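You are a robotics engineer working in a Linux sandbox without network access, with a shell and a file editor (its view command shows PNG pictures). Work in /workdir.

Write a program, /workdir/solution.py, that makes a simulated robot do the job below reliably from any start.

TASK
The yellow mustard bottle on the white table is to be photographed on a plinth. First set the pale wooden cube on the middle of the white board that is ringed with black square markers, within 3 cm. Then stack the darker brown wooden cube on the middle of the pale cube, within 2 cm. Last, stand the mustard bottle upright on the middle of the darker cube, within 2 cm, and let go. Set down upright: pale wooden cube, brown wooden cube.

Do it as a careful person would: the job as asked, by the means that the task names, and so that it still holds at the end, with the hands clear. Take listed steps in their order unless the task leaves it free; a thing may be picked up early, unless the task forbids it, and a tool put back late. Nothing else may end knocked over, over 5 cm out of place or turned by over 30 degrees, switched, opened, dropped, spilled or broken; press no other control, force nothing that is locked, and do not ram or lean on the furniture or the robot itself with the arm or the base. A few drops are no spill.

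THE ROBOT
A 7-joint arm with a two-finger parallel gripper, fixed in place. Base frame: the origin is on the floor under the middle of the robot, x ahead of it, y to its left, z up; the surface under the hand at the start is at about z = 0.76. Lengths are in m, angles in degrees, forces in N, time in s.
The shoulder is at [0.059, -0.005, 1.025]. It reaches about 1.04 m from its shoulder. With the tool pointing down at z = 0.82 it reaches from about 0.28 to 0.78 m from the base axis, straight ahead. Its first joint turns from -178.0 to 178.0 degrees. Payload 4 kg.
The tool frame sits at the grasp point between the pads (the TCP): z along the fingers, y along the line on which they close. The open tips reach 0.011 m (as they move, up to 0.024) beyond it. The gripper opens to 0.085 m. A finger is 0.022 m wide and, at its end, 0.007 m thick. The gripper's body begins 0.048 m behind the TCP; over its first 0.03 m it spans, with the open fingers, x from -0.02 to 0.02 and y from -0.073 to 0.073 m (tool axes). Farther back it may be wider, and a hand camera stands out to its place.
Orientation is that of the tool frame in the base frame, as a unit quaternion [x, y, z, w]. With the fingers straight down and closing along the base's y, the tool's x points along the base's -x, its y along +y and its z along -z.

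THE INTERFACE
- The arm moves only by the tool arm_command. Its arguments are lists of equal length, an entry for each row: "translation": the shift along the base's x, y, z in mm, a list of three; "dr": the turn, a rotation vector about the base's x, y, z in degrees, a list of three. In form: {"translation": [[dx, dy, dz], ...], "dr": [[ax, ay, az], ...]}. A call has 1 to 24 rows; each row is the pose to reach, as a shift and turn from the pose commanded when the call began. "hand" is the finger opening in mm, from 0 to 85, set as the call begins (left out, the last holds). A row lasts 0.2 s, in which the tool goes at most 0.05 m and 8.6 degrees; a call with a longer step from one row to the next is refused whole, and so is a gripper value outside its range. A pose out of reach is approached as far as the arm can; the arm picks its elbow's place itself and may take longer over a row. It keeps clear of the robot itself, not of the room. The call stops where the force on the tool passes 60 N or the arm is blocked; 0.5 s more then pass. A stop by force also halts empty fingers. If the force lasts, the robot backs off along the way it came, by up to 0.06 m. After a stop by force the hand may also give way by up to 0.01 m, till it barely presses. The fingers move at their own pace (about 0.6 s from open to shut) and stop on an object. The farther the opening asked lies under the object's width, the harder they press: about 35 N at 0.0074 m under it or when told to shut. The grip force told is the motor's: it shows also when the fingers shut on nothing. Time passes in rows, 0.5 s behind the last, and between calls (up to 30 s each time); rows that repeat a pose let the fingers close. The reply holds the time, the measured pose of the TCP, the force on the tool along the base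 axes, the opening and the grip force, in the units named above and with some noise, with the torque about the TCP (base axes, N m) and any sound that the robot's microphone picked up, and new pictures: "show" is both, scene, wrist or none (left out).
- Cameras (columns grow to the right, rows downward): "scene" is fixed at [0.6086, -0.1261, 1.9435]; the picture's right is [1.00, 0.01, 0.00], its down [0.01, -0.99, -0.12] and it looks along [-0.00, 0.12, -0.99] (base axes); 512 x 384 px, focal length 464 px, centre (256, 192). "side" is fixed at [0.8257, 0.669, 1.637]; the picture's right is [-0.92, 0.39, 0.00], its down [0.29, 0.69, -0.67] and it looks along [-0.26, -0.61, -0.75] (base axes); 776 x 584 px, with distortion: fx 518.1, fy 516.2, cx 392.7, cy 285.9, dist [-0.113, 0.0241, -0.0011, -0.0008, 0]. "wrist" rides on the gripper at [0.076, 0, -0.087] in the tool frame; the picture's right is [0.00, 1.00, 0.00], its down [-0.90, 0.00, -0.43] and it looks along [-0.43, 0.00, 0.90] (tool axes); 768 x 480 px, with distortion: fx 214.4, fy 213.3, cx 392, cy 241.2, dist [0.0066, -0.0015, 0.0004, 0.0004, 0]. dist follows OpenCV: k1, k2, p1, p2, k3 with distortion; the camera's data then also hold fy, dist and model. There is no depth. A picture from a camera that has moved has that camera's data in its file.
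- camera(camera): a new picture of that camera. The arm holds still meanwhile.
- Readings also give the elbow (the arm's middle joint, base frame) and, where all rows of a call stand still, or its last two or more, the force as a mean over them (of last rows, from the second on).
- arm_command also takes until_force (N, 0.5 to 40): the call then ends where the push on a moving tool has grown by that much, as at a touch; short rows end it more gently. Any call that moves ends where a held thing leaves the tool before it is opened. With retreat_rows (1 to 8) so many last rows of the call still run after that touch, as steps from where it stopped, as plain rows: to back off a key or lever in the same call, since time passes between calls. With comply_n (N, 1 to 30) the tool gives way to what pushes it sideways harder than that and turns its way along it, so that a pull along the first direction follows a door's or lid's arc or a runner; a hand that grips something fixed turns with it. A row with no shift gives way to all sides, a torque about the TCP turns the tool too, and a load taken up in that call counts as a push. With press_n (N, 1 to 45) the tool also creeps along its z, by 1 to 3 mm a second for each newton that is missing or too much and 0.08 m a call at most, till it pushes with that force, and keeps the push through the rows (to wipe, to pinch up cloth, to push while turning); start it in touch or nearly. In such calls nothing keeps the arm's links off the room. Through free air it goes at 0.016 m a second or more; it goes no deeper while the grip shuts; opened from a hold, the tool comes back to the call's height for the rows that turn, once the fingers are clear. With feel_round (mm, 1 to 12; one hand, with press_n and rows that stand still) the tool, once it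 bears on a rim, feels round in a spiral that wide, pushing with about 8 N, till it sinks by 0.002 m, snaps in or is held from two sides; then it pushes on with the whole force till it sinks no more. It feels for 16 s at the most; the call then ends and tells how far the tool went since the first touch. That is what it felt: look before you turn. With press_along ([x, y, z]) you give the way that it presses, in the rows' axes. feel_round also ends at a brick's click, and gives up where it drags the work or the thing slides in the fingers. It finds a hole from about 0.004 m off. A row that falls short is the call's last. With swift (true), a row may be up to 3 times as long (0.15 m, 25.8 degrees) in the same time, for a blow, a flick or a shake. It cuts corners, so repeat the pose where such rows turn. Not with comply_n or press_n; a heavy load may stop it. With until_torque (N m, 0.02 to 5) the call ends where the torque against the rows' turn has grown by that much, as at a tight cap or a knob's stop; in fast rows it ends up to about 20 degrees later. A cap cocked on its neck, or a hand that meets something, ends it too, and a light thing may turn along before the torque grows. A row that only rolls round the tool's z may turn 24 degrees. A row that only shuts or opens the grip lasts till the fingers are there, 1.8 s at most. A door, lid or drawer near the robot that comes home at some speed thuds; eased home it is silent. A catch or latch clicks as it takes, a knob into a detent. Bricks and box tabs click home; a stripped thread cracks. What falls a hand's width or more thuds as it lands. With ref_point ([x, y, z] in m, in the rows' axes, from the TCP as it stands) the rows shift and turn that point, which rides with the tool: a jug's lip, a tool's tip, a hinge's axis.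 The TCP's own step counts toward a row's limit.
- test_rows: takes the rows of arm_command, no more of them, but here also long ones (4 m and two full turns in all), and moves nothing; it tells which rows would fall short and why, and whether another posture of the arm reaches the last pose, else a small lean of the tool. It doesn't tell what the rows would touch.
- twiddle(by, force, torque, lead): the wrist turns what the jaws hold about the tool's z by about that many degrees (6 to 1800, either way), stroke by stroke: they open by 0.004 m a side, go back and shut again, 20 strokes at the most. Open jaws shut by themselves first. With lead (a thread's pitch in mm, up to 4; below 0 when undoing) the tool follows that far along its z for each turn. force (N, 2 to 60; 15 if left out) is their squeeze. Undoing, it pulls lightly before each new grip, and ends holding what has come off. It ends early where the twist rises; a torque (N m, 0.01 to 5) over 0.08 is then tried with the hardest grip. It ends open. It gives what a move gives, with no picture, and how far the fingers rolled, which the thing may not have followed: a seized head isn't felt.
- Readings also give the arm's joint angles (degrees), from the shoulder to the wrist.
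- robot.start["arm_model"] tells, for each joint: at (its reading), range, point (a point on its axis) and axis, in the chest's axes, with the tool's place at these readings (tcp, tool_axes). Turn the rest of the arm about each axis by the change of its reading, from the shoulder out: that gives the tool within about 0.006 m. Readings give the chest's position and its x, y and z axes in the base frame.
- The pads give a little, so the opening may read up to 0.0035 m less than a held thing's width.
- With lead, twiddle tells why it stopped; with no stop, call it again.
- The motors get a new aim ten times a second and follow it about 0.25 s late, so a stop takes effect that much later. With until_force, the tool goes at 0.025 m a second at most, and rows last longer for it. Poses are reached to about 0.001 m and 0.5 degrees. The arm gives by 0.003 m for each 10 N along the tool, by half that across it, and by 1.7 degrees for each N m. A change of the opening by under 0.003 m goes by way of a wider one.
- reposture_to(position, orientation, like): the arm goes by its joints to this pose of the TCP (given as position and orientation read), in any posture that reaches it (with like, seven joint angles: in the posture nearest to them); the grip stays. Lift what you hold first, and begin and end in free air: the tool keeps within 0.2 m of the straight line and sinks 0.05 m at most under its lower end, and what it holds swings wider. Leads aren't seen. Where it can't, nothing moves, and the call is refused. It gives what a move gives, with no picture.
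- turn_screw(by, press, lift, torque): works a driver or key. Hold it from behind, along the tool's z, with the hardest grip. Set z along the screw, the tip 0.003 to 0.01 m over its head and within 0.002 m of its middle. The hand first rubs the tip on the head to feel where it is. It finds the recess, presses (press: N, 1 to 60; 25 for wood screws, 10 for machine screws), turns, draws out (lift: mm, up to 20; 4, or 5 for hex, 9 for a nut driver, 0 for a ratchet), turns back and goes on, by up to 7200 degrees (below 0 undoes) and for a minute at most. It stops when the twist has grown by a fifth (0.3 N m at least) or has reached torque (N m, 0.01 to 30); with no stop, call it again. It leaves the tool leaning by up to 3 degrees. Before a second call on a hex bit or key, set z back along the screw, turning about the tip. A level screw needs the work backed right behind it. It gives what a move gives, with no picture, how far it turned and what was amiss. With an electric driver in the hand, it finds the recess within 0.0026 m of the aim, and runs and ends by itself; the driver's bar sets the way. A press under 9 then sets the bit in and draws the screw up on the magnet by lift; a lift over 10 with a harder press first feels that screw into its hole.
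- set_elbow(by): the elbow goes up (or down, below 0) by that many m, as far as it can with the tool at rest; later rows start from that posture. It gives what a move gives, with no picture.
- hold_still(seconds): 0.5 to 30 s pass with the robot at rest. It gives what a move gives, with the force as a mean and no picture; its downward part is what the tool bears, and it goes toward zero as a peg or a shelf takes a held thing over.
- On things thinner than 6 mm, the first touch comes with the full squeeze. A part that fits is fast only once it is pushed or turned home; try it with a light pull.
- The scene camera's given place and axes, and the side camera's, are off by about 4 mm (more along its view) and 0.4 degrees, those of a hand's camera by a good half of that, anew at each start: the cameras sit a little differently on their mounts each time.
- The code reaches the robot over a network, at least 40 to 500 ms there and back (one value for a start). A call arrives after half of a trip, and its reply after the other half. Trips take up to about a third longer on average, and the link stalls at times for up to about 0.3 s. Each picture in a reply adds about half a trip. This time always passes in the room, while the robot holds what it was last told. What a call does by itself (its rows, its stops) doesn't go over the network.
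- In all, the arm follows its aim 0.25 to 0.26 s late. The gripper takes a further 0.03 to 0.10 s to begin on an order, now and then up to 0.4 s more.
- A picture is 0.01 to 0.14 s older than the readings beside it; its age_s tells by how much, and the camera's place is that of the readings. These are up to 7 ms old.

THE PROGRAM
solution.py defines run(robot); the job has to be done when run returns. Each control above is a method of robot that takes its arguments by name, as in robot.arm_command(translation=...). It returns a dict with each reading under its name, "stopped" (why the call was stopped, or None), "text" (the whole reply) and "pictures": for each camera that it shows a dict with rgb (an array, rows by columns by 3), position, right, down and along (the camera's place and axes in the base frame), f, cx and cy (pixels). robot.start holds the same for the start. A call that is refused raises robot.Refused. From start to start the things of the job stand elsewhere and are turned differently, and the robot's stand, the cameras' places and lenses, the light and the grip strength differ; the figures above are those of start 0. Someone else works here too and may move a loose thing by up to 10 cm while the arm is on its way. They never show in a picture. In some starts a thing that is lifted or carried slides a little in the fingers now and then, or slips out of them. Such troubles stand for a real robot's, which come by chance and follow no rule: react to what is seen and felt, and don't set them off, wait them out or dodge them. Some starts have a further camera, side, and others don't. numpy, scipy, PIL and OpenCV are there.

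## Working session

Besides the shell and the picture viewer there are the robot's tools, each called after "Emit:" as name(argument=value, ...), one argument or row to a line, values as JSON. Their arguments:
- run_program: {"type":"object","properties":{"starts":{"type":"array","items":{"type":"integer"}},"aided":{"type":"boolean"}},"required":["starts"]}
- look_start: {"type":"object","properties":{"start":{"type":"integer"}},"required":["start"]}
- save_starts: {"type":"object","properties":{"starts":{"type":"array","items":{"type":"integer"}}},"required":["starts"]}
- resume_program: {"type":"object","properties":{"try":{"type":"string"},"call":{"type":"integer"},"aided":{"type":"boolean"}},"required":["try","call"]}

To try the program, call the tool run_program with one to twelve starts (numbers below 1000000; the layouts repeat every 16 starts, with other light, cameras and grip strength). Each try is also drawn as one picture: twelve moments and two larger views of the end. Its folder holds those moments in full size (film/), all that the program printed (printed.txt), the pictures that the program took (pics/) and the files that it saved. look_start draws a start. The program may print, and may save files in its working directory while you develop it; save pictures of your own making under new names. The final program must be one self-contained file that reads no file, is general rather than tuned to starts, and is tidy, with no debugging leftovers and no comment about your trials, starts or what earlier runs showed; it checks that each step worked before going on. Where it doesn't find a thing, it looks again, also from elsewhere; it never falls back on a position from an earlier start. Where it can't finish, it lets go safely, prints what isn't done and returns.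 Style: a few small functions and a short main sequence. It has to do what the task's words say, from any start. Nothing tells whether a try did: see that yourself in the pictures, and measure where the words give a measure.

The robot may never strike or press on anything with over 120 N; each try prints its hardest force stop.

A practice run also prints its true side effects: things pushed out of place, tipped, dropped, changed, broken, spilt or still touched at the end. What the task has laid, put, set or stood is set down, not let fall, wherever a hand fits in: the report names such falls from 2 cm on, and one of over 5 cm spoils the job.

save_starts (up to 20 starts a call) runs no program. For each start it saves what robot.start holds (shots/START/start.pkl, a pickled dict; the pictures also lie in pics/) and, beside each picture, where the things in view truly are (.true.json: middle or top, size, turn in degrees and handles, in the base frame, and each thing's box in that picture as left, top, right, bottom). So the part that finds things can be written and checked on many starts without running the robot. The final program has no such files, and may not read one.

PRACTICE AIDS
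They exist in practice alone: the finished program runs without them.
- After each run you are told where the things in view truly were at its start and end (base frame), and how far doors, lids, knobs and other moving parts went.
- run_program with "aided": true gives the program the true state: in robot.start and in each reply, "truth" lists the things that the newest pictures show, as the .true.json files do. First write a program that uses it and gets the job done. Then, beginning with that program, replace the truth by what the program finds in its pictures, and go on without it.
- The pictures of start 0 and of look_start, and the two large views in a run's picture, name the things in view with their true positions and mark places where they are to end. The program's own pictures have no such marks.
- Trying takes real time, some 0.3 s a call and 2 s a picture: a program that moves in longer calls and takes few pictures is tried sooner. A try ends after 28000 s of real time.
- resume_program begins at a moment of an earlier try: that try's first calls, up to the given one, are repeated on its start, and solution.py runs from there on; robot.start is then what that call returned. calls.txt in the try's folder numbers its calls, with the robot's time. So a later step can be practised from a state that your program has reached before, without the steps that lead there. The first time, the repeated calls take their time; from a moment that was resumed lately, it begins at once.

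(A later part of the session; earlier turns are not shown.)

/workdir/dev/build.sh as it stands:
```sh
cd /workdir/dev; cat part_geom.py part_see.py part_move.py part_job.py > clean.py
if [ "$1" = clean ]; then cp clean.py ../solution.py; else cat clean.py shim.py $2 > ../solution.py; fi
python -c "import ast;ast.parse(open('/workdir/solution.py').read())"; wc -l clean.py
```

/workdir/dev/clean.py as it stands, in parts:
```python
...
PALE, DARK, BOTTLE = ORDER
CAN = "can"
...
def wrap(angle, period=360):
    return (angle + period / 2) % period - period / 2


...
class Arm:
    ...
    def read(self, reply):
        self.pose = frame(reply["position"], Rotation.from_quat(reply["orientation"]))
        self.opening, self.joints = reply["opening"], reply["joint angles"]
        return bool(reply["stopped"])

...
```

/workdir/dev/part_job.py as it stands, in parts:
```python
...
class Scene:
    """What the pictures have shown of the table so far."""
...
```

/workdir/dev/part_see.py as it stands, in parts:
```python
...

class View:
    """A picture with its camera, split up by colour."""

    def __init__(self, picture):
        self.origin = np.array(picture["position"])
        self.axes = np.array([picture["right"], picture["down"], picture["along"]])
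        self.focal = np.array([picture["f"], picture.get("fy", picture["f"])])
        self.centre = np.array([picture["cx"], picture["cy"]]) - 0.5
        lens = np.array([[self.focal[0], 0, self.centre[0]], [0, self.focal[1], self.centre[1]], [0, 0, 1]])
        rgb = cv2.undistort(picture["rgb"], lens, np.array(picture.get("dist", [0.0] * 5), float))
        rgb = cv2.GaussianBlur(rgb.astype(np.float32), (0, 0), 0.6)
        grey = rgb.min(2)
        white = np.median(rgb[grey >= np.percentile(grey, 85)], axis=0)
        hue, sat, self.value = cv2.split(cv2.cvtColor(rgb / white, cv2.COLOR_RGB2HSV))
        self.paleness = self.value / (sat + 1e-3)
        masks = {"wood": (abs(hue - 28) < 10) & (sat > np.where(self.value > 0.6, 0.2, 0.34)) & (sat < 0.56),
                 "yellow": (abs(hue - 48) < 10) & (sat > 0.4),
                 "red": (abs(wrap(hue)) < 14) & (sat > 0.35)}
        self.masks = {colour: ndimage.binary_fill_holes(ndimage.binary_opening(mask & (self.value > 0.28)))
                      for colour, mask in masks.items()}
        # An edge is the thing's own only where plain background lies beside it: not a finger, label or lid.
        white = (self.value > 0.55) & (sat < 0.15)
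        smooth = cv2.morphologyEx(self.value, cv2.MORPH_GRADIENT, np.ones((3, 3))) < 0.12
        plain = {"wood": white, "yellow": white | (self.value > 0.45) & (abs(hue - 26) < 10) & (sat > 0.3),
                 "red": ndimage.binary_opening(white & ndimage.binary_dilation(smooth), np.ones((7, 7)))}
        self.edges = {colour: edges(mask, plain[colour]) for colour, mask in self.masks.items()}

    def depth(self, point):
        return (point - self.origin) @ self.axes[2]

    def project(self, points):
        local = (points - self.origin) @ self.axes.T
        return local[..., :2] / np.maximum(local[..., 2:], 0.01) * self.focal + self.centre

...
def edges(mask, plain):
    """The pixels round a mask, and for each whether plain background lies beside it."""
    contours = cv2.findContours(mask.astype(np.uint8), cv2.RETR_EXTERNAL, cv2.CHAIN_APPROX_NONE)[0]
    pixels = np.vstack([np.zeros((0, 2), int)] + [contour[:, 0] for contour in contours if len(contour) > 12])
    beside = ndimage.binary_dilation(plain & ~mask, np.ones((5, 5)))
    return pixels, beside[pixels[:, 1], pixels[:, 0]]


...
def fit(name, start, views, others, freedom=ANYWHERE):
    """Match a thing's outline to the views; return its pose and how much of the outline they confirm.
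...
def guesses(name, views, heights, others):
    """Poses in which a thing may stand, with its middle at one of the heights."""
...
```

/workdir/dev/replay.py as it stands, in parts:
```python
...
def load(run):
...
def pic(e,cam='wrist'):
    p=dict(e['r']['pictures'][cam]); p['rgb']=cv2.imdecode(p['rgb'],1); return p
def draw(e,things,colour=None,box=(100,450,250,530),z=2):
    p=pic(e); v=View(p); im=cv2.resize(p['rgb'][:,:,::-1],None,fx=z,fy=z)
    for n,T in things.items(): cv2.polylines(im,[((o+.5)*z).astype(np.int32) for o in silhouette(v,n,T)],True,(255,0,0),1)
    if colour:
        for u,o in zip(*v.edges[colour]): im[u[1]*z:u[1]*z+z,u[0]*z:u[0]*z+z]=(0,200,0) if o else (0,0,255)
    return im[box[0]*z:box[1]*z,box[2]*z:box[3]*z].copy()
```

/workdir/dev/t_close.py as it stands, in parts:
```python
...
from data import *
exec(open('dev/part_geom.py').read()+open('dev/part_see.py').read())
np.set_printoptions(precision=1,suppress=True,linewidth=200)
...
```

Emit:
run_program(
  starts=[33,34,35,36,37,38,39,40,42,43,44,45],
  aided=true,
)

```text
start 33: the program ran to its end; ended at 182 s after 96 calls; force stops 0; side effects: none; picture: runs/008_start33/film.png
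truly, at the start (base frame, m): pale wooden cube middle [0.354, 0.167, 0.792], turned 167.0 degrees; marker board top [0.728, 0.411, 0.763], turned 43.0 degrees; dark wooden cube middle [0.656, -0.069, 0.79], turned 67.0 degrees; mustard bottle middle [0.527, 0.641, 0.843], turned 45.0 degrees
truly, at the end (base frame, m): pale wooden cube middle [0.726, 0.412, 0.795], turned -148.0 degrees; marker board top [0.728, 0.411, 0.763], turned 43.0 degrees; dark wooden cube middle [0.726, 0.417, 0.857], turned 122.0 degrees; mustard bottle middle [0.729, 0.417, 0.967], turned 32.0 degrees; nozzle cap middle [0.729, 0.417, 1.056], turned 32.0 degrees; soup can middle [0.25, 0.373, 0.811], turned 45.0 degrees
truly, parts that move: scale power button slides from 0 (shut) to 2 (open) mm: -0 at the start, -0 to -0 on the way, -0 at the end; kitchen scale tare button slides from 0 (shut) to 2 (open) mm: -0 at the start, -0 to -0 on the way, -0 at the end
The bottle stands on the two cubes in the middle of the board.

start 34: the program ran to its end; ended at 231 s after 106 calls; force stops 0; side effects: none; picture: runs/008_start34/film.png
truly, at the start (base frame, m): pale wooden cube middle [0.372, 0.274, 0.792], turned -64.0 degrees; marker board top [0.845, -0.011, 0.763], turned -2.0 degrees; dark wooden cube middle [0.535, -0.179, 0.79], turned 84.0 degrees; mustard bottle middle [0.782, 0.147, 0.843], turned 0.0 degrees
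truly, at the end (base frame, m): pale wooden cube middle [0.847, -0.014, 0.795], turned -90.0 degrees; marker board top [0.845, -0.011, 0.763], turned -2.0 degrees; dark wooden cube middle [0.847, -0.016, 0.857], turned 89.0 degrees; mustard bottle middle [0.845, -0.015, 0.967], turned -2.0 degrees; nozzle cap middle [0.845, -0.015, 1.056], turned -2.0 degrees; soup can middle [0.48, 0.3, 0.811], turned 0.0 degrees
The pale cube slipped out of the fingers.
The bottle stands on the two cubes in the middle of the board.

start 35: the program ran to its end; ended at 408 s after 180 calls; force stops 0; side effects: none; picture: runs/008_start35/film.png
truly, at the start (base frame, m): pale wooden cube middle [0.299, 0.279, 0.792], turned 118.0 degrees; marker board top [0.237, 0.755, 0.763], turned 88.0 degrees; dark wooden cube middle [0.351, 0.456, 0.79], turned 142.0 degrees; mustard bottle middle [0.036, 0.835, 0.843], turned 90.0 degrees
truly, at the end (base frame, m): pale wooden cube middle [0.238, 0.757, 0.795], turned 166.0 degrees; marker board top [0.237, 0.755, 0.763], turned 88.0 degrees; dark wooden cube middle [0.237, 0.759, 0.857], turned 167.0 degrees; mustard bottle middle [0.237, 0.759, 0.967], turned 74.0 degrees; nozzle cap middle [0.237, 0.759, 1.056], turned 74.0 degrees; soup can middle [-0.075, 0.39, 0.811], turned 90.0 degrees
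The pale cube slipped out of the fingers.
The pale cube slipped out of the fingers.
The pale cube slipped out of the fingers.
The bottle stands on the two cubes in the middle of the board.

start 36: the program ran to its end; ended at 178 s after 95 calls; force stops 0; side effects: none; picture: runs/008_start36/film.png
truly, at the start (base frame, m): pale wooden cube middle [0.31, -0.027, 0.792], turned 16.0 degrees; marker board top [0.83, -0.111, 0.763], turned -2.0 degrees; dark wooden cube middle [0.339, -0.167, 0.79], turned 128.0 degrees; mustard bottle middle [0.688, 0.213, 0.843], turned 0.0 degrees; soup can middle [0.466, 0.2, 0.811], turned 0.0 degrees; nozzle cap middle [0.688, 0.213, 0.932], turned 0.0 degrees
truly, at the end (base frame, m): pale wooden cube middle [0.831, -0.111, 0.795], turned -98.0 degrees; marker board top [0.83, -0.111, 0.763], turned -2.0 degrees; dark wooden cube middle [0.831, -0.11, 0.857], turned 82.0 degrees; mustard bottle middle [0.83, -0.11, 0.967], turned -8.0 degrees; nozzle cap middle [0.83, -0.11, 1.056], turned -8.0 degrees; soup can middle [0.466, 0.2, 0.811], turned 0.0 degrees
The bottle stands on the two cubes in the middle of the board.

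start 37: the program ran to its end; ended at 244 s after 113 calls; force stops 0; side effects: none; picture: runs/008_start37/film.png
truly, at the start (base frame, m): pale wooden cube middle [0.351, 0.072, 0.792], turned -156.0 degrees; marker board top [0.755, -0.099, 0.763], turned -2.0 degrees; dark wooden cube middle [0.448, -0.016, 0.79], turned -57.0 degrees; mustard bottle middle [0.721, 0.082, 0.843], turned 0.0 degrees; nozzle cap middle [0.721, 0.082, 0.932], turned 0.0 degrees
truly, at the end (base frame, m): pale wooden cube middle [0.754, -0.1, 0.795], turned 81.0 degrees; marker board top [0.755, -0.099, 0.763], turned -2.0 degrees; dark wooden cube middle [0.754, -0.101, 0.857], turned -8.0 degrees; mustard bottle middle [0.755, -0.102, 0.967], turned -10.0 degrees; nozzle cap middle [0.755, -0.102, 1.056], turned -10.0 degrees; marker board middle [0.755, -0.099, 0.761], turned -2.0 degrees; soup can middle [0.39, 0.212, 0.811], turned 0.0 degrees
The bottle stands on the two cubes in the middle of the board.

start 38: the program ran to its end; ended at 188 s after 98 calls; force stops 0; side effects: none; picture: runs/008_start38/film.png
truly, at the start (base frame, m): pale wooden cube middle [0.429, 0.048, 0.792], turned 32.0 degrees; marker board top [0.834, -0.111, 0.763], turned -2.0 degrees; dark wooden cube middle [0.497, -0.467, 0.79], turned -141.0 degrees; mustard bottle middle [0.612, 0.277, 0.84], turned 0.0 degrees
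truly, at the end (base frame, m): pale wooden cube middle [0.837, -0.113, 0.795], turned -98.0 degrees; marker board top [0.834, -0.111, 0.763], turned -2.0 degrees; dark wooden cube middle [0.841, -0.112, 0.857], turned -98.0 degrees; mustard bottle middle [0.843, -0.112, 0.967], turned -9.0 degrees; nozzle cap middle [0.843, -0.112, 1.056], turned -9.0 degrees; soup can middle [0.47, 0.2, 0.811], turned 0.0 degrees
truly, parts that move: scale power button slides from 0 (shut) to 2 (open) mm: -0 at the start, -0 to -0 on the way, -0 at the end
The bottle stands on the two cubes in the middle of the board.

start 39: the program ran to its end; ended at 236 s after 118 calls; force stops 0; side effects: none; picture: runs/008_start39/film.png
truly, at the start (base frame, m): pale wooden cube middle [0.25, 0.25, 0.792], turned -100.0 degrees; marker board top [0.61, 0.528, 0.763], turned 43.0 degrees; dark wooden cube middle [0.5, 0.085, 0.79], turned 117.0 degrees; mustard bottle middle [0.515, 0.631, 0.843], turned 45.0 degrees
truly, at the end (base frame, m): pale wooden cube middle [0.61, 0.532, 0.795], turned -46.0 degrees; marker board top [0.61, 0.528, 0.763], turned 43.0 degrees; dark wooden cube middle [0.609, 0.535, 0.857], turned 134.0 degrees; mustard bottle middle [0.614, 0.535, 0.967], turned 48.0 degrees; nozzle cap middle [0.614, 0.535, 1.056], turned 48.0 degrees; soup can middle [0.132, 0.491, 0.811], turned 45.0 degrees
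The pale cube slipped out of the fingers.
The dark cube slipped out of the fingers.
The bottle stands on the two cubes in the middle of the board.

start 40: the program ran to its end; ended at 180 s after 93 calls; force stops 0; side effects: none; picture: runs/008_start40/film.png
truly, at the start (base frame, m): pale wooden cube middle [0.073, 0.639, 0.792], turned 171.0 degrees; marker board top [0.443, 0.696, 0.763], turned 43.0 degrees; dark wooden cube middle [0.373, 0.222, 0.79], turned -21.0 degrees; mustard bottle middle [0.301, 0.754, 0.843], turned 45.0 degrees; nozzle cap middle [0.301, 0.754, 0.932], turned 45.0 degrees
truly, at the end (base frame, m): pale wooden cube middle [0.444, 0.696, 0.795], turned 151.0 degrees; marker board top [0.443, 0.696, 0.763], turned 43.0 degrees; dark wooden cube middle [0.443, 0.702, 0.857], turned 61.0 degrees; mustard bottle middle [0.447, 0.703, 0.967], turned 61.0 degrees; nozzle cap middle [0.447, 0.703, 1.056], turned 61.0 degrees
The bottle stands on the two cubes in the middle of the board.

start 42: the program ran to its end; ended at 300 s after 161 calls; force stops 0; side effects: none; picture: runs/008_start42/film.png
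truly, at the start (base frame, m): pale wooden cube middle [0.265, 0.269, 0.792], turned -133.0 degrees; marker board top [0.664, 0.474, 0.763], turned 43.0 degrees; dark wooden cube middle [0.582, -0.012, 0.79], turned -44.0 degrees; mustard bottle middle [0.51, 0.75, 0.843], turned 45.0 degrees; soup can middle [0.186, 0.436, 0.811], turned 45.0 degrees
truly, at the end (base frame, m): pale wooden cube middle [0.665, 0.475, 0.795], turned 128.0 degrees; marker board top [0.664, 0.474, 0.763], turned 43.0 degrees; dark wooden cube middle [0.664, 0.478, 0.857], turned 38.0 degrees; mustard bottle middle [0.661, 0.481, 0.967], turned 41.0 degrees; nozzle cap middle [0.661, 0.481, 1.056], turned 41.0 degrees; soup can middle [0.186, 0.436, 0.811], turned 45.0 degrees
truly, parts that move: scale power button slides from 0 (shut) to 2 (open) mm: -0 at the start, -0 to -0 on the way, -0 at the end; kitchen scale tare button slides from 0 (shut) to 2 (open) mm: -0 at the start, -0 to -0 on the way, -0 at the end
The pale cube slipped out of the fingers.
The pale cube slipped out of the fingers.
The dark cube slipped out of the fingers.
The dark cube slipped out of the fingers.
The bottle stands on the two cubes in the middle of the board.

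start 43: the program ran to its end; ended at 174 s after 88 calls; force stops 0; side effects: none; picture: runs/008_start43/film.png
truly, at the start (base frame, m): pale wooden cube middle [0.043, 0.569, 0.792], turned -160.0 degrees; marker board top [0.41, 0.728, 0.763], turned 43.0 degrees; dark wooden cube middle [0.47, 0.254, 0.79], turned -153.0 degrees; mustard bottle middle [0.269, 0.725, 0.843], turned 45.0 degrees; nozzle cap middle [0.269, 0.725, 0.932], turned 45.0 degrees
truly, at the end (base frame, m): pale wooden cube middle [0.41, 0.73, 0.795], turned 154.0 degrees; marker board top [0.41, 0.728, 0.763], turned 43.0 degrees; dark wooden cube middle [0.409, 0.729, 0.857], turned -116.0 degrees; mustard bottle middle [0.409, 0.73, 0.967], turned 65.0 degrees; nozzle cap middle [0.409, 0.73, 1.056], turned 65.0 degrees
The bottle stands on the two cubes in the middle of the board.

start 44: the program ran to its end; ended at 230 s after 119 calls; force stops 0; side effects: none; picture: runs/008_start44/film.png
truly, at the start (base frame, m): pale wooden cube middle [0.464, 0.236, 0.792], turned 66.0 degrees; marker board top [0.707, 0.431, 0.763], turned 43.0 degrees; dark wooden cube middle [0.602, 0.067, 0.79], turned 75.0 degrees; mustard bottle middle [0.367, 0.496, 0.843], turned 45.0 degrees; nozzle cap middle [0.367, 0.496, 0.932], turned 45.0 degrees; soup can middle [0.228, 0.394, 0.811], turned 45.0 degrees
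truly, at the end (base frame, m): pale wooden cube middle [0.706, 0.431, 0.795], turned 34.0 degrees; marker board top [0.707, 0.431, 0.763], turned 43.0 degrees; dark wooden cube middle [0.705, 0.433, 0.857], turned 124.0 degrees; mustard bottle middle [0.705, 0.434, 0.967], turned 35.0 degrees; nozzle cap middle [0.705, 0.434, 1.056], turned 35.0 degrees; soup can middle [0.228, 0.394, 0.811], turned 45.0 degrees
The dark cube was not where I reached for it.
The dark cube slipped out of the fingers.
The bottle stands on the two cubes in the middle of the board.

start 45: the program ran to its end; ended at 168 s after 94 calls; force stops 0; side effects: none; picture: runs/008_start45/film.png
truly, at the start (base frame, m): pale wooden cube middle [0.311, 0.537, 0.792], turned 58.0 degrees; marker board top [0.675, 0.588, 0.763], turned 43.0 degrees; dark wooden cube middle [0.506, 0.194, 0.79], turned -133.0 degrees; mustard bottle middle [0.416, 0.732, 0.843], turned 45.0 degrees; soup can middle [0.197, 0.55, 0.811], turned 45.0 degrees
truly, at the end (base frame, m): pale wooden cube middle [0.677, 0.586, 0.795], turned -46.0 degrees; marker board top [0.675, 0.588, 0.763], turned 43.0 degrees; dark wooden cube middle [0.679, 0.588, 0.857], turned -136.0 degrees; mustard bottle middle [0.682, 0.587, 0.967], turned 43.0 degrees; nozzle cap middle [0.683, 0.587, 1.056], turned 43.0 degrees; soup can middle [0.197, 0.55, 0.811], turned 45.0 degrees
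The bottle stands on the two cubes in the middle of the board.
```

```bash
cd /workdir; cat > dev/stats.py <<'E'
import sys,glob,re,pickle,collections,numpy as np
np.set_printoptions(precision=2,suppress=True,linewidth=180)
S=collections.defaultdict(list); Q=[]
for d in sorted(glob.glob(sys.argv[1])):
    for l in open(d+'/dev.txt'):
        if re.search('OFF|refused|NONE|Traceback|Error|PICK .* False',l) or ('stop:' in l and 'as much' not in l and 'left the tool' not in l): print(d[-8:],l.strip()[:150])
        m=re.search(r'(locate|under|held) (\w+).* err \[(.*?)\] yaw (\S+) tilt (\d+)/(\d+) score (\S+)/',l)
        if m:
            e=np.array(m[3].split(),float); S[m[1],m[2]].append([np.hypot(*e[:2]),abs(e[2]),abs(float(m[4])),float(m[7])])
            if np.linalg.norm(e)>11 and m[2]!='can' or np.linalg.norm(e)>20: print(d[-8:],l.strip()[:130])
    for m,kw,r in pickle.load(open(d+'/calls.pkl','rb')):
        if isinstance(r,dict) and 'joint angles' in r: Q.append(r['joint angles']+[r['elbow'][2]])
for k in sorted(S):
    a=np.array(S[k]); print(k,len(a),'max xy,z,yaw',a.max(0)[:3],'score',np.percentile(a[:,3],[0,5,50]))
Q=np.array(Q); print(Q.min(0),Q.max(0))
E
python dev/stats.py 'runs/008_*'; grep -h "short" runs/008_*/dev.txt | wc -l; grep -h PICK runs/008_*/dev.txt | awk '{print $4, ($4=="bottle"?$8:$9)}' | sort | uniq -c | awk '{printf "%s:%s(%s) ",$2,$3,$1}'; python - <<'E'
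import cv2,numpy as np
ims=[cv2.imread(f'/workdir/runs/008_start{k}/pics/000_side.png') for k in (38,42)]
cv2.imwrite('/tmp/a.png',np.hstack(ims))
E
```

```text
_start33 [5 13s]  locate can err [ 31. -20.   1.] yaw 40 tilt 0/0 score 0.09/5 0.3s
_start33 [38 76s]  locate can err [ 31. -20.   1.] yaw 38 tilt 0/0 score 0.07/4 0.2s
_start33 [67 129s]  locate can err [ 35. -21.   1.] yaw -42 tilt 0/0 score 0.07/4 0.3s
_start33 [96 181s]  locate can err [ 30. -19.   1.] yaw -40 tilt 0/0 score 0.09/5 0.2s
_start34 [22 52s]  held pale cube err [ 0.  5. 13.] yaw -5 tilt 1/4 score 0.22/3 slide 43 open 0.0493 foot 0.014 0.2s
_start35 [39 87s]  locate can err [36.  9.  1.] yaw 4 tilt 0/0 score 0.07/4 0.2s
_start35 [61 134s]  locate can err [36.  8.  1.] yaw 4 tilt 0/0 score 0.08/3 0.2s
_start35 [84 184s]  locate can err [35.  8.  1.] yaw -2 tilt 0/0 score 0.08/5 0.2s
_start35 [110 236s]  locate can err [35.  8.  1.] yaw -2 tilt 0/0 score 0.08/4 0.2s
_start35 [122 262s]  held bottle err [ 0. -8. 10.] yaw 7 tilt 1/2 score 0.14/3 slide 44 open 0.0366 foot 0.013 0.2s
_start35 [122 262s]  locate dark cube err [ 84.  -0. -66.] yaw -0 tilt 0/0 score 0.31/31 1.3s
_start35 [124 266s]  held bottle err [ 1. -8. 10.] yaw 7 tilt 1/1 score 0.12/3 slide 45 open 0.0366 foot 0.012 0.3s
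_start35 [130 279s]  locate can err [35.  8.  1.] yaw -2 tilt 0/0 score 0.08/4 0.3s
_start35 [142 308s]  locate dark cube err [ 78.  -5. -66.] yaw 2 tilt 0/0 score 0.28/28 1.3s
_start35 [151 331s]  locate can err [35.  8.  1.] yaw -3 tilt 0/0 score 0.07/3 0.2s
_start35 [152 331s]    refused reposture_to it found no way there; nothing moved
_start35 [169 384s]  locate dark cube NONE score 0.11/25 1.1s
_start36 [36 71s]  locate can err [  7. -32.   1.] yaw -1 tilt 0/0 score 0.08/5 0.3s
_start36 [65 124s]  locate can err [  8. -32.   1.] yaw -1 tilt 0/0 score 0.08/5 0.2s
_start36 [95 178s]  locate can err [  7. -32.   1.] yaw -1 tilt 0/0 score 0.08/7 0.4s
_start37 [40 84s]  locate can err [ 13. -35.   1.] yaw 1 tilt 0/0 score 0.04/4 0.2s
_start37 [67 141s]  locate can err [ 13. -36.   1.] yaw 1 tilt 0/0 score 0.02/3 0.2s
_start37 [79 175s]    OFF [-0.  2. -4.] [0. 1. 0.] [31.3, 38.9, 28.5, 117.2, 3.5, -32.2, -21.7]
_start37 [88 190s]  locate can err [ 13. -37.   1.] yaw 1 tilt 0/0 score 0.04/3 0.2s
_start37 [113 243s]  locate can err [ 13. -37.   1.] yaw 1 tilt 0/0 score 0.03/3 0.2s
_start38 [5 13s]  locate can err [  9. -42.   1.] yaw 1 tilt 0/0 score 0.06/5 0.2s
_start38 [36 77s]  locate can err [ 11. -38.   1.] yaw 1 tilt 0/0 score 0.05/3 0.2s
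_start38 [98 188s]  locate can err [  9. -31.   1.] yaw -0 tilt 0/0 score 0.04/3 0.1s
_start39 [5 13s]  locate can err [ 32. -15.   1.] yaw 43 tilt 0/0 score 0.10/5 0.2s
_start39 [21 49s]  locate can err [ 31. -15.   1.] yaw 40 tilt 0/0 score 0.09/5 0.3s
_start39 [95 191s]  locate can err [ 33. -16.   1.] yaw 43 tilt 0/0 score 0.08/6 0.4s
_start42 [24 47s]  locate can err [ 23. -19.   1.] yaw 42 tilt 0/0 score 0.08/4 0.2s
_start42 [40 82s]  locate can err [ 24. -19.   1.] yaw 42 tilt 0/0 score 0.09/5 0.3s
_start42 [68 131s]  locate can err [ 24. -20.   1.] yaw 42 tilt 0/0 score 0.08/4 0.2s
_start42 [105 206s]  locate can err [ 25. -20.   1.] yaw 41 tilt 0/0 score 0.07/5 0.2s
_start42 [131 247s]  locate can err [ 25. -19.   1.] yaw 41 tilt 0/0 score 0.07/4 0.1s
_start42 [149 280s]    OFF [-1.  4.  2.] [0. 0. 0.] [67.9, 45.7, 30.2, 89.5, 30.6, -11.8, -50.6]
_start42 [151 284s]    OFF [ 1. -4. -1.] [-0. -0. -0.] [45.8, 34.5, 10.6, 90.8, 41.5, -5.7, -46.3]
_start42 [161 299s]  locate can err [ 25. -20.   1.] yaw 41 tilt 0/0 score 0.07/4 0.3s
_start43 [35 69s]  locate can err [ 15. -15.   1.] yaw 32 tilt 0/0 score 0.06/7 0.5s
_start44 [5 12s]  locate can err [ 22. -14.   1.] yaw 45 tilt 0/0 score 0.08/2 0.1s
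_start44 [31 61s]  locate can err [ 24. -15.   1.] yaw 45 tilt 0/0 score 0.07/4 0.2s
_start44 [41 86s] PICK dark cube False score -9.00/0 0.085 [53.4, 24.3, 41.2, 123.0, 18.7, 8.9, -51.6] None
_start44 [45 92s]  locate can err [ 24. -15.   1.] yaw 45 tilt 0/0 score 0.08/5 0.3s
_start44 [65 130s]  locate can err [ 24. -15.   1.] yaw 44 tilt 0/0 score 0.06/5 0.3s
_start44 [89 174s]  locate can err [ 24. -15.   1.] yaw 44 tilt 0/0 score 0.07/5 0.3s
_start44 [119 229s]  locate can err [ 25. -15.   1.] yaw 44 tilt 0/0 score 0.07/4 0.1s
_start45 [64 107s]    refused reposture_to it found no way there; nothing moved
('held', 'bottle') 68 max xy,z,yaw [ 8.06 10.    8.  ] score [0.12 0.19 0.4 ]
('held', 'dark') 70 max xy,z,yaw [5. 3. 1.] score [0.34 0.38 0.6 ]
('held', 'pale') 81 max xy,z,yaw [ 5. 13.  5.] score [0.22 0.38 0.56]
('locate', 'bottle') 93 max xy,z,yaw [6. 2. 5.] score [0.33 0.4  0.59]
('locate', 'can') 61 max xy,z,yaw [42.95  1.   45.  ] score [0.02 0.04 0.08]
('locate', 'dark') 111 max xy,z,yaw [84. 66.  3.] score [0.28 0.5  0.75]
('locate', 'pale') 95 max xy,z,yaw [6. 2. 3.] score [0.34 0.54 0.79]
('under', 'dark') 12 max xy,z,yaw [4.24 2.   1.  ] score [0. 0. 0.]
('under', 'pale') 27 max xy,z,yaw [6.71 2.   1.  ] score [0.22 0.23 0.32]
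[ -70.5   -39.    -75.5    43.9  -147.8   -99.9  -173.      1.14] [125.6   72.6  100.8  138.5  171.8   95.5  159.9    1.45]
0
bottle:0.0542(1) bottle:0.0543(3) bottle:0.0545(1) bottle:0.0546(4) bottle:0.0548(2) bottle:0.0549(1) bottle:0.055(3) dark:0.0578(5) dark:0.0579(3) dark:0.058(5) dark:0.0581(2) dark:0.0582(1) dark:0.085(1) pale:0.0596(1) pale:0.0598(3) pale:0.0599(5) pale:0.06(2) pale:0.0601(5) pale:0.0603(1) pale:0.0604(2) 
```

View /tmp/a.png

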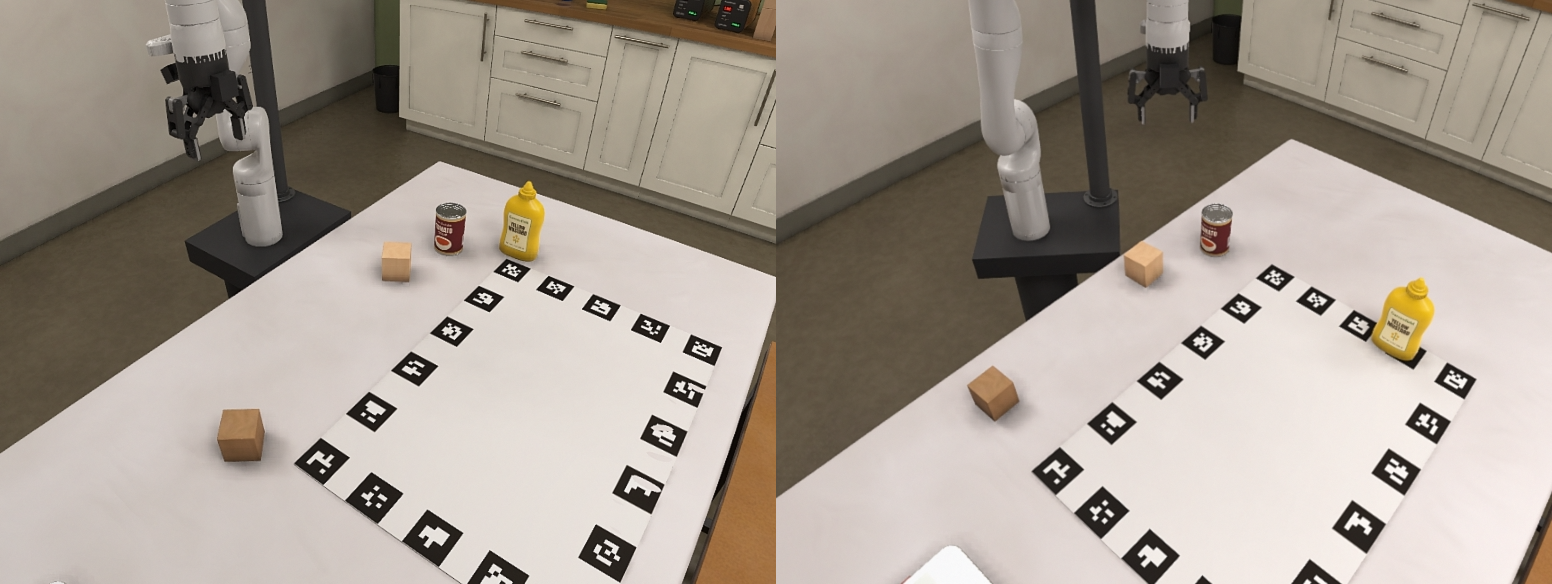

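```bash
cd /workdir; grep -E "^\[(3[2-9]|4[0-3]) " runs/008_start44/dev.txt | cut -c1-150; grep -E "^\[(1[1-4][0-9]) " runs/008_start35/dev.txt | grep -vE "can|board|under" | cut -c1-150; cat dev/pole.py; python - <<'E'
exec(open('/workdir/dev/replay.py').read())
A=load('008_start38'); B=load('008_start35'); C=load('008_start44')
i=max(i for i in range(41) if C[i]['m']=='camera')
ims=[draw(A[5],{CAN:A[5]['truth'][CAN]},'red',box=(50,210,180,380),z=3)[:,:500],draw(B[142],{n:B[142]['truth'][n] for n in (PALE,DARK)},'wood',box=(0,480,200,700),z=1),draw(C[i],{DARK:C[i]['truth'][DARK]},'wood',box=(0,480,150,650),z=1)]
cv2.imwrite('/tmp/a.png',np.hstack(ims))
print([ (j,C[j]['m'],C[j]['truth'][DARK][:3,3].round(3),C[j]['pose'][:3,3].round(3)) for j in range(33,42)])
E
```

```text
[32 70s]    reposture [33.5, 14.1, -0.2, 76.6, -0.5, 81.3, 0.1]
[33 70s] PLAN dark cube grasp [  0.589   0.07    0.803 -13.54   35.   ] rel -21 rest [0.702 0.432 0.855] 0.9s
[35 75s]  locate dark cube err [-2.  2.  1.] yaw -0 tilt 0/0 score 0.89/1 0.0s
[36 75s]  locate dark cube err [-2.  3.  1.] yaw 0 tilt 0/0 score 0.87/1 0.0s
[37 75s] PLAN dark cube grasp [  0.592   0.072   0.803 -14.781  35.   ] rel -22 rest [0.702 0.432 0.855] 0.7s
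[39 82s]    stop: stopped in row 16: the force on the tool changed by as much as was ask [-1.2, -0.4, 0.6] 0.085
[41 86s] PICK dark cube False score -9.00/0 0.085 [53.4, 24.3, 41.2, 123.0, 18.7, 8.9, -51.6] None
[110 236s]  locate bottle err [-1.  1. -2.] yaw 2 tilt 0/0 score 0.58/29 2.7s
[110 236s]  locate dark cube err [ 1. -0. -2.] yaw -0 tilt 0/0 score 0.73/1 0.0s
[110 236s] SURVEY {'pale cube': (True, 4), 'dark cube': (True, 1), 'bottle': (False, 218)} [74.1, 14.2, -3.3, 77.0, 1.1, 81.0, -0.6]
[111 236s] PLAN bottle grasp [ 0.035  0.829  0.87  91.502 60.   ] rel -0 rest [0.238 0.759 0.965] 0.1s
[113 244s]  locate bottle err [ 1.  2. -2.] yaw 1 tilt 0/0 score 0.52/9 0.5s
[114 244s]  locate bottle err [ 1.  2. -2.] yaw 1 tilt 0/0 score 0.56/9 0.7s
[115 244s] PLAN bottle grasp [ 0.037  0.83   0.87  90.827 60.   ] rel -1 rest [0.238 0.759 0.965] 0.1s
[120 260s] PICK bottle True score 0.53/1 0.0546 [95.8, 56.2, 6.9, 81.4, 5.7, -17.3, -10.9] 0.0017
[120 260s] WAY 16 [6, 6, 6, 6, 6, 6, 8, 11, 14, 15, 16, 16, 16, 16, 16, 16] 0.7s
[122 262s]  held bottle err [ 0. -8. 10.] yaw 7 tilt 1/2 score 0.14/3 slide 44 open 0.0366 foot 0.013 0.2s
[122 262s]  locate dark cube err [ 84.  -0. -66.] yaw -0 tilt 0/0 score 0.31/31 1.3s
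[123 266s]    stop: stopped in row 3: the force on the tool changed by as much as was aske [0.7, -0.9, 0.9] 0.0366
[124 266s]  held bottle err [ 1. -8. 10.] yaw 7 tilt 1/1 score 0.12/3 slide 45 open 0.0366 foot 0.012 0.3s
[124 266s] SET bottle True [0.039 0.837 0.841] [95.5, 50.8, 6.3, 81.5, 6.1, -12.9, -10.5]
[130 279s]  locate bottle err [ 0.  1. -2.] yaw 2 tilt 0/0 score 0.52/21 2.1s
[130 279s]  locate dark cube err [ 2. -0. -2.] yaw 2 tilt 0/0 score 0.72/14 0.5s
[130 279s] SURVEY {'pale cube': (True, 4), 'dark cube': (True, 2), 'bottle': (np.False_, 216)} [73.8, 14.1, -3.5, 77.1, 0.7, 80.6, -0.3]
[131 279s] PLAN bottle grasp [ 0.041  0.839  0.87  86.119 60.   ] rel -5 rest [0.239 0.759 0.965] 0.1s
[133 288s]  locate bottle err [ 1.  2. -2.] yaw 1 tilt 0/0 score 0.41/9 0.7s
[134 288s]  locate bottle err [ 1.  2. -2.] yaw 1 tilt 0/0 score 0.43/9 0.8s
[135 288s] PLAN bottle grasp [ 0.042  0.84   0.87  84.818 60.   ] rel -6 rest [0.239 0.759 0.965] 0.1s
[140 305s] PICK bottle True score 0.55/1 0.0542 [105.9, 59.0, 22.3, 78.8, 6.9, -14.8, -27.4] 0.0017
[140 305s] WAY 16 [6, 6, 6, 6, 6, 6, 8, 11, 14, 15, 16, 16, 16, 16, 16, 16] 0.5s
[142 308s]  held bottle err [-0. -4.  4.] yaw 8 tilt 1/0 score 0.22/3 slide 34 open 0.0478 foot 0.022 0.3s
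[142 308s]  locate dark cube err [ 78.  -5. -66.] yaw 2 tilt 0/0 score 0.28/28 1.3s
[144 314s]    stop: stopped in row 7: the force on the tool changed by as much as was aske [0.2, -0.6, -1.6] 0.0478
[145 314s]  held bottle err [-0. -4.  2.] yaw 8 tilt 1/1 score 0.19/3 slide 36 open 0.0478 foot 0.004 0.3s
[145 314s] SET bottle True [0.042 0.847 0.841] [105.8, 55.2, 21.7, 78.8, 7.5, -11.9, -26.2]
import pickle,numpy as np,cv2
# pole foot seen in scene pictures
for i,(u,v) in {1:(120,38),9:(173,60),5:(137,70),10:(166,98),14:(281,80)}.items():
    p=pickle.load(open(f'shots/{i}/start.pkl','rb'))['pictures']['scene']
    d=p['along']+p['right']*(u-p['cx'])/p['f']+p['down']*(v-p['cy'])/p['f']
    print(i,(p['position']+d*(0.75-p['position'][2])/d[2]).round(3))
[(33, 'test_rows', array([0.602, 0.067, 0.79 ]), array([0.44 , 0.258, 1.122])), (34, 'arm_command', array([0.602, 0.067, 0.79 ]), array([0.555, 0.078, 0.883])), (35, 'camera', array([0.602, 0.067, 0.79 ]), array([0.555, 0.078, 0.883])), (36, 'camera', array([0.602, 0.067, 0.79 ]), array([0.555, 0.078, 0.883])), (37, 'test_rows', array([0.602, 0.067, 0.79 ]), array([0.555, 0.078, 0.883])), (38, 'arm_command', array([0.602, 0.067, 0.79 ]), array([0.559, 0.08 , 0.883])), (39, 'arm_command', array([0.563, 0.104, 0.79 ]), array([0.58 , 0.074, 0.835])), (40, 'arm_command', array([0.563, 0.104, 0.79 ]), array([0.58 , 0.074, 0.835])), (41, 'arm_command', array([0.563, 0.104, 0.79 ]), array([0.546, 0.084, 0.913]))]
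```

View /tmp/a.png

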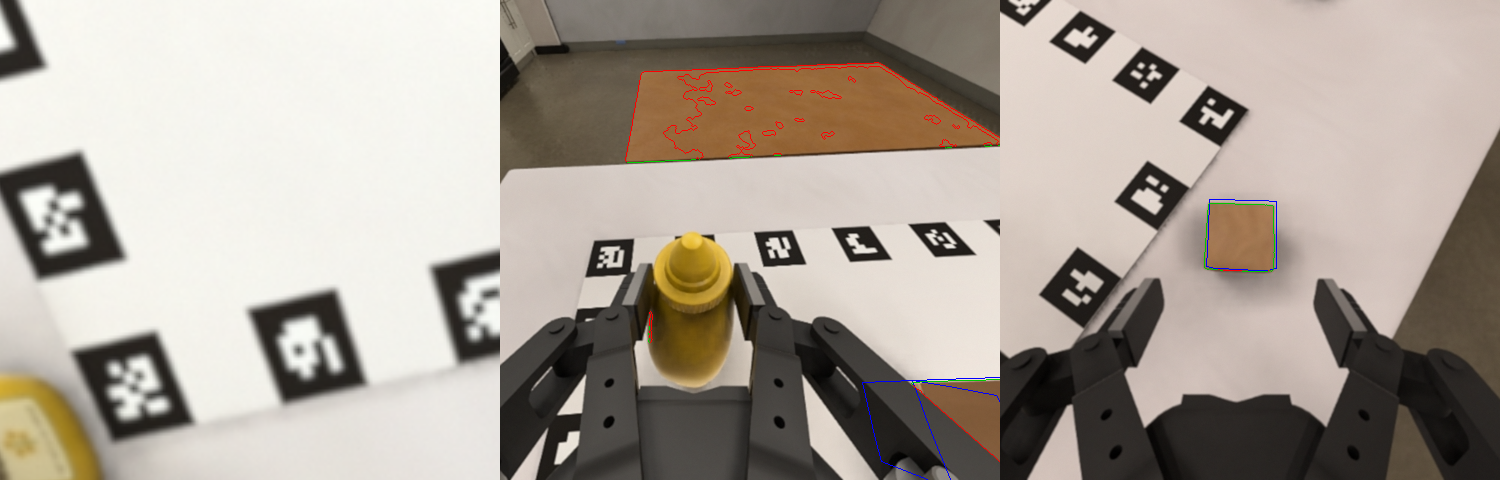

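```bash
cd /workdir; python - <<'E'
s=open('dev/part_see.py').read()
s=s.replace('''        masks = {"wood": (abs(hue - 28) < 10) & (sat > np.where(self.value > 0.6, 0.2, 0.34)) & (sat < 0.56),
                 "yellow": (abs(hue - 48) < 10) & (sat > 0.4),
                 "red": (abs(wrap(hue)) < 14) & (sat > 0.35)}
        self.masks = {colour: ndimage.binary_fill_holes(ndimage.binary_opening(mask & (self.value > 0.28)))
                      for colour, mask in masks.items()}
''','''        lit = self.value > 0.28
        masks = {"wood": lit & (abs(hue - 28) < 10) & (sat > np.where(self.value > 0.6, 0.2, 0.34)) & (sat < 0.56),
                 "yellow": lit & (abs(hue - 48) < 10) & (sat > 0.4),
                 "red": (self.value > 0.12) & (abs(wrap(hue)) < 14) & (sat > 0.35)}
        self.masks = {colour: ndimage.binary_fill_holes(ndimage.binary_opening(mask)) for colour, mask in masks.items()}
''')
open('dev/part_see.py','w').write(s)
E
sh dev/build.sh; cat > dev/t_can.py <<'E'
exec(open('/workdir/dev/replay.py').read())
import glob
np.set_printoptions(precision=0,suppress=True)
ims=[]
for d in sorted(glob.glob('/workdir/runs/00[78]_*')):
    L=load(d.split('/')[-1]); idx=[i for i,e in enumerate(L) if e['m']=='camera'][:2]
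    T=[e['truth'][CAN] for e in L if CAN in e['truth']]
    vs=[View(pic(L[i])) for i in idx]; sc=Scene({}) if 0 else None
    ms=[fit(CAN,st,vs,{}) for st in guesses(CAN,vs,[.8125],{})]
    P,s=max(ms,key=lambda m:m[1],default=(np.eye(4),-1))
    print(d[-7:],(P-T[0])[:3,3]*1000 if T else P[:3,3]*100,round(s,2),len(ms))
    if T and len(ims)<12:
        for i,v in zip(idx,vs):
            u=v.project(T[0][:3,3]).astype(int).clip(50,[717,429]); ims.append(draw(L[i],{CAN:P},'red',box=(u[1]-50,u[1]+50,u[0]-50,u[0]+50),z=3))
cv2.imwrite('/tmp/a.png',np.vstack([np.hstack(ims[:6]),np.hstack(ims[6:12])]))
E
python dev/t_can.py
```

```text
808 clean.py
_start0 [1. 7. 1.] 0.14 7
_start9 [ 9. -9.  1.] 0.13 4
start33 [ 31. -20.   2.] 0.09 5
start34 [ -2. -10.   2.] 0.09 4
start35 [ 4. -3.  2.] 0.08 4
start36 [-1.  4.  2.] 0.12 4
start37 [-4. -3.  2.] 0.05 2
start38 [  9. -42.   2.] 0.06 5
start39 [ 32. -15.   2.] 0.1 5
start40 [15. -9.  1.] 0.11 6
start42 [-2. -7.  2.] 0.09 4
start43 [-6. -1.  2.] 0.06 5
start44 [ 22. -14.   2.] 0.08 2
start45 [-2.  1.  2.] 0.2 6
```

View /tmp/a.png

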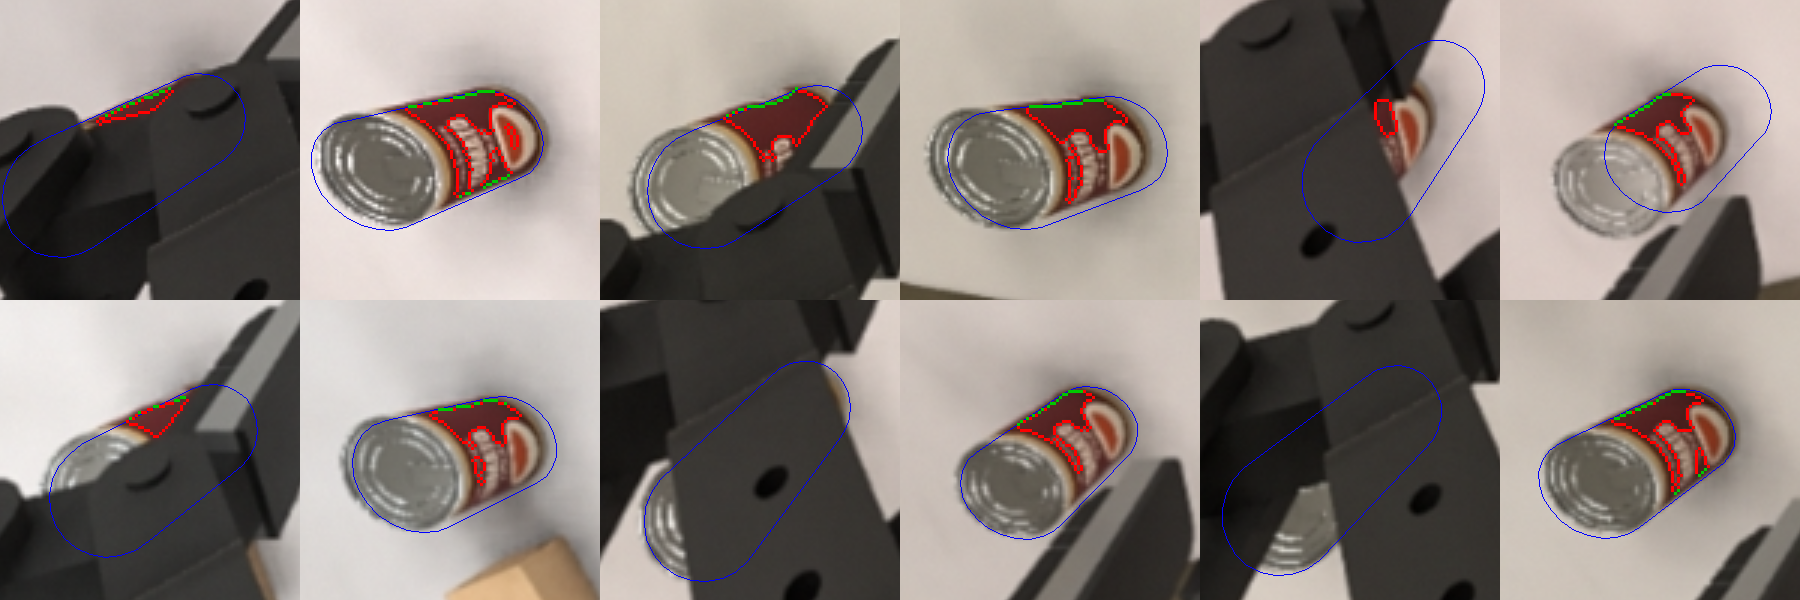

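```bash
cd /workdir; python - <<'E'
s=open('dev/part_see.py').read()
a=s.index('class View:'); b=s.index('    def depth(')
s=s[:a]+'''class View:
    """A picture with its camera, split up by colour."""

    def __init__(self, picture):
        self.origin = np.array(picture["position"])
        self.axes = np.array([picture["right"], picture["down"], picture["along"]])
        self.focal = np.array([picture["f"], picture.get("fy", picture["f"])])
        self.centre = np.array([picture["cx"], picture["cy"]]) - 0.5
        lens = np.array([[self.focal[0], 0, self.centre[0]], [0, self.focal[1], self.centre[1]], [0, 0, 1]])
        rgb = cv2.undistort(picture["rgb"], lens, np.array(picture.get("dist", [0.0] * 5), float))
        hue, saturation, self.value = balanced_hsv(rgb)
        self.paleness = self.value / (saturation + 1e-3)
        self.masks, plain = colour_masks(hue, saturation, self.value)
        self.edges = {colour: edges(mask, plain[colour]) for colour, mask in self.masks.items()}

'''+s[b:]
s=s.replace('''class View:''','''def balanced_hsv(rgb):
    """Hue, saturation and value, with the table as the measure of white."""
    rgb = cv2.GaussianBlur(rgb.astype(np.float32), (0, 0), 0.6)
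    grey = rgb.min(2)
    white = np.median(rgb[grey >= np.percentile(grey, 85)], axis=0)
    return cv2.split(cv2.cvtColor(rgb / white, cv2.COLOR_RGB2HSV))


def colour_masks(hue, saturation, value):
    """Where each colour is, and where the plain background is against which its true edges show."""
    red = ndimage.binary_opening((value > 0.12) & (abs(wrap(hue)) < 14) & (saturation > 0.35))
    masks = {"wood": (value > 0.28) & (abs(hue - 28) < 10) & (saturation > np.where(value > 0.6, 0.2, 0.34))
             & (saturation < 0.56),
             "yellow": (value > 0.28) & (abs(hue - 48) < 10) & (saturation > 0.4),
             "red": ndimage.binary_closing(ndimage.maximum_filter(red, 15) & (saturation > 0.25), iterations=3)}
    white = (value > 0.55) & (saturation < 0.15)
    smooth = ndimage.morphological_gradient(value, 3) < 0.12
    plain = {"wood": white, "yellow": white | (value > 0.45) & (abs(hue - 26) < 10) & (saturation > 0.3),
             "red": ndimage.binary_dilation(ndimage.binary_opening(white & smooth, np.ones((9, 9))), iterations=2)}
    return {colour: ndimage.binary_fill_holes(ndimage.binary_opening(mask)) for colour, mask in masks.items()}, plain


class View:''',1)
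open('dev/part_see.py','w').write(s)
E
sh dev/build.sh; python dev/t_can.py
```

```text
818 clean.py
_start0 [3. 4. 1.] 0.38 5
_start9 [-1. -2.  2.] 0.33 2
start33 [-4.  1.  2.] 0.29 2
start34 [-4. -2.  2.] 0.3 3
start35 [ 0. -2.  2.] 0.24 1
start36 [1. 2. 1.] 0.28 1
start37 [-3. -2.  2.] 0.19 2
start38 [3. 5. 1.] 0.33 1
start39 [-4.  6.  1.] 0.35 1
start40 [ 8. -2.  1.] 0.3 1
start42 [-6. -1.  1.] 0.32 1
start43 [-2. -2.  1.] 0.41 2
start44 [-6.  4.  1.] 0.26 1
start45 [-1.  1.  2.] 0.39 1
```

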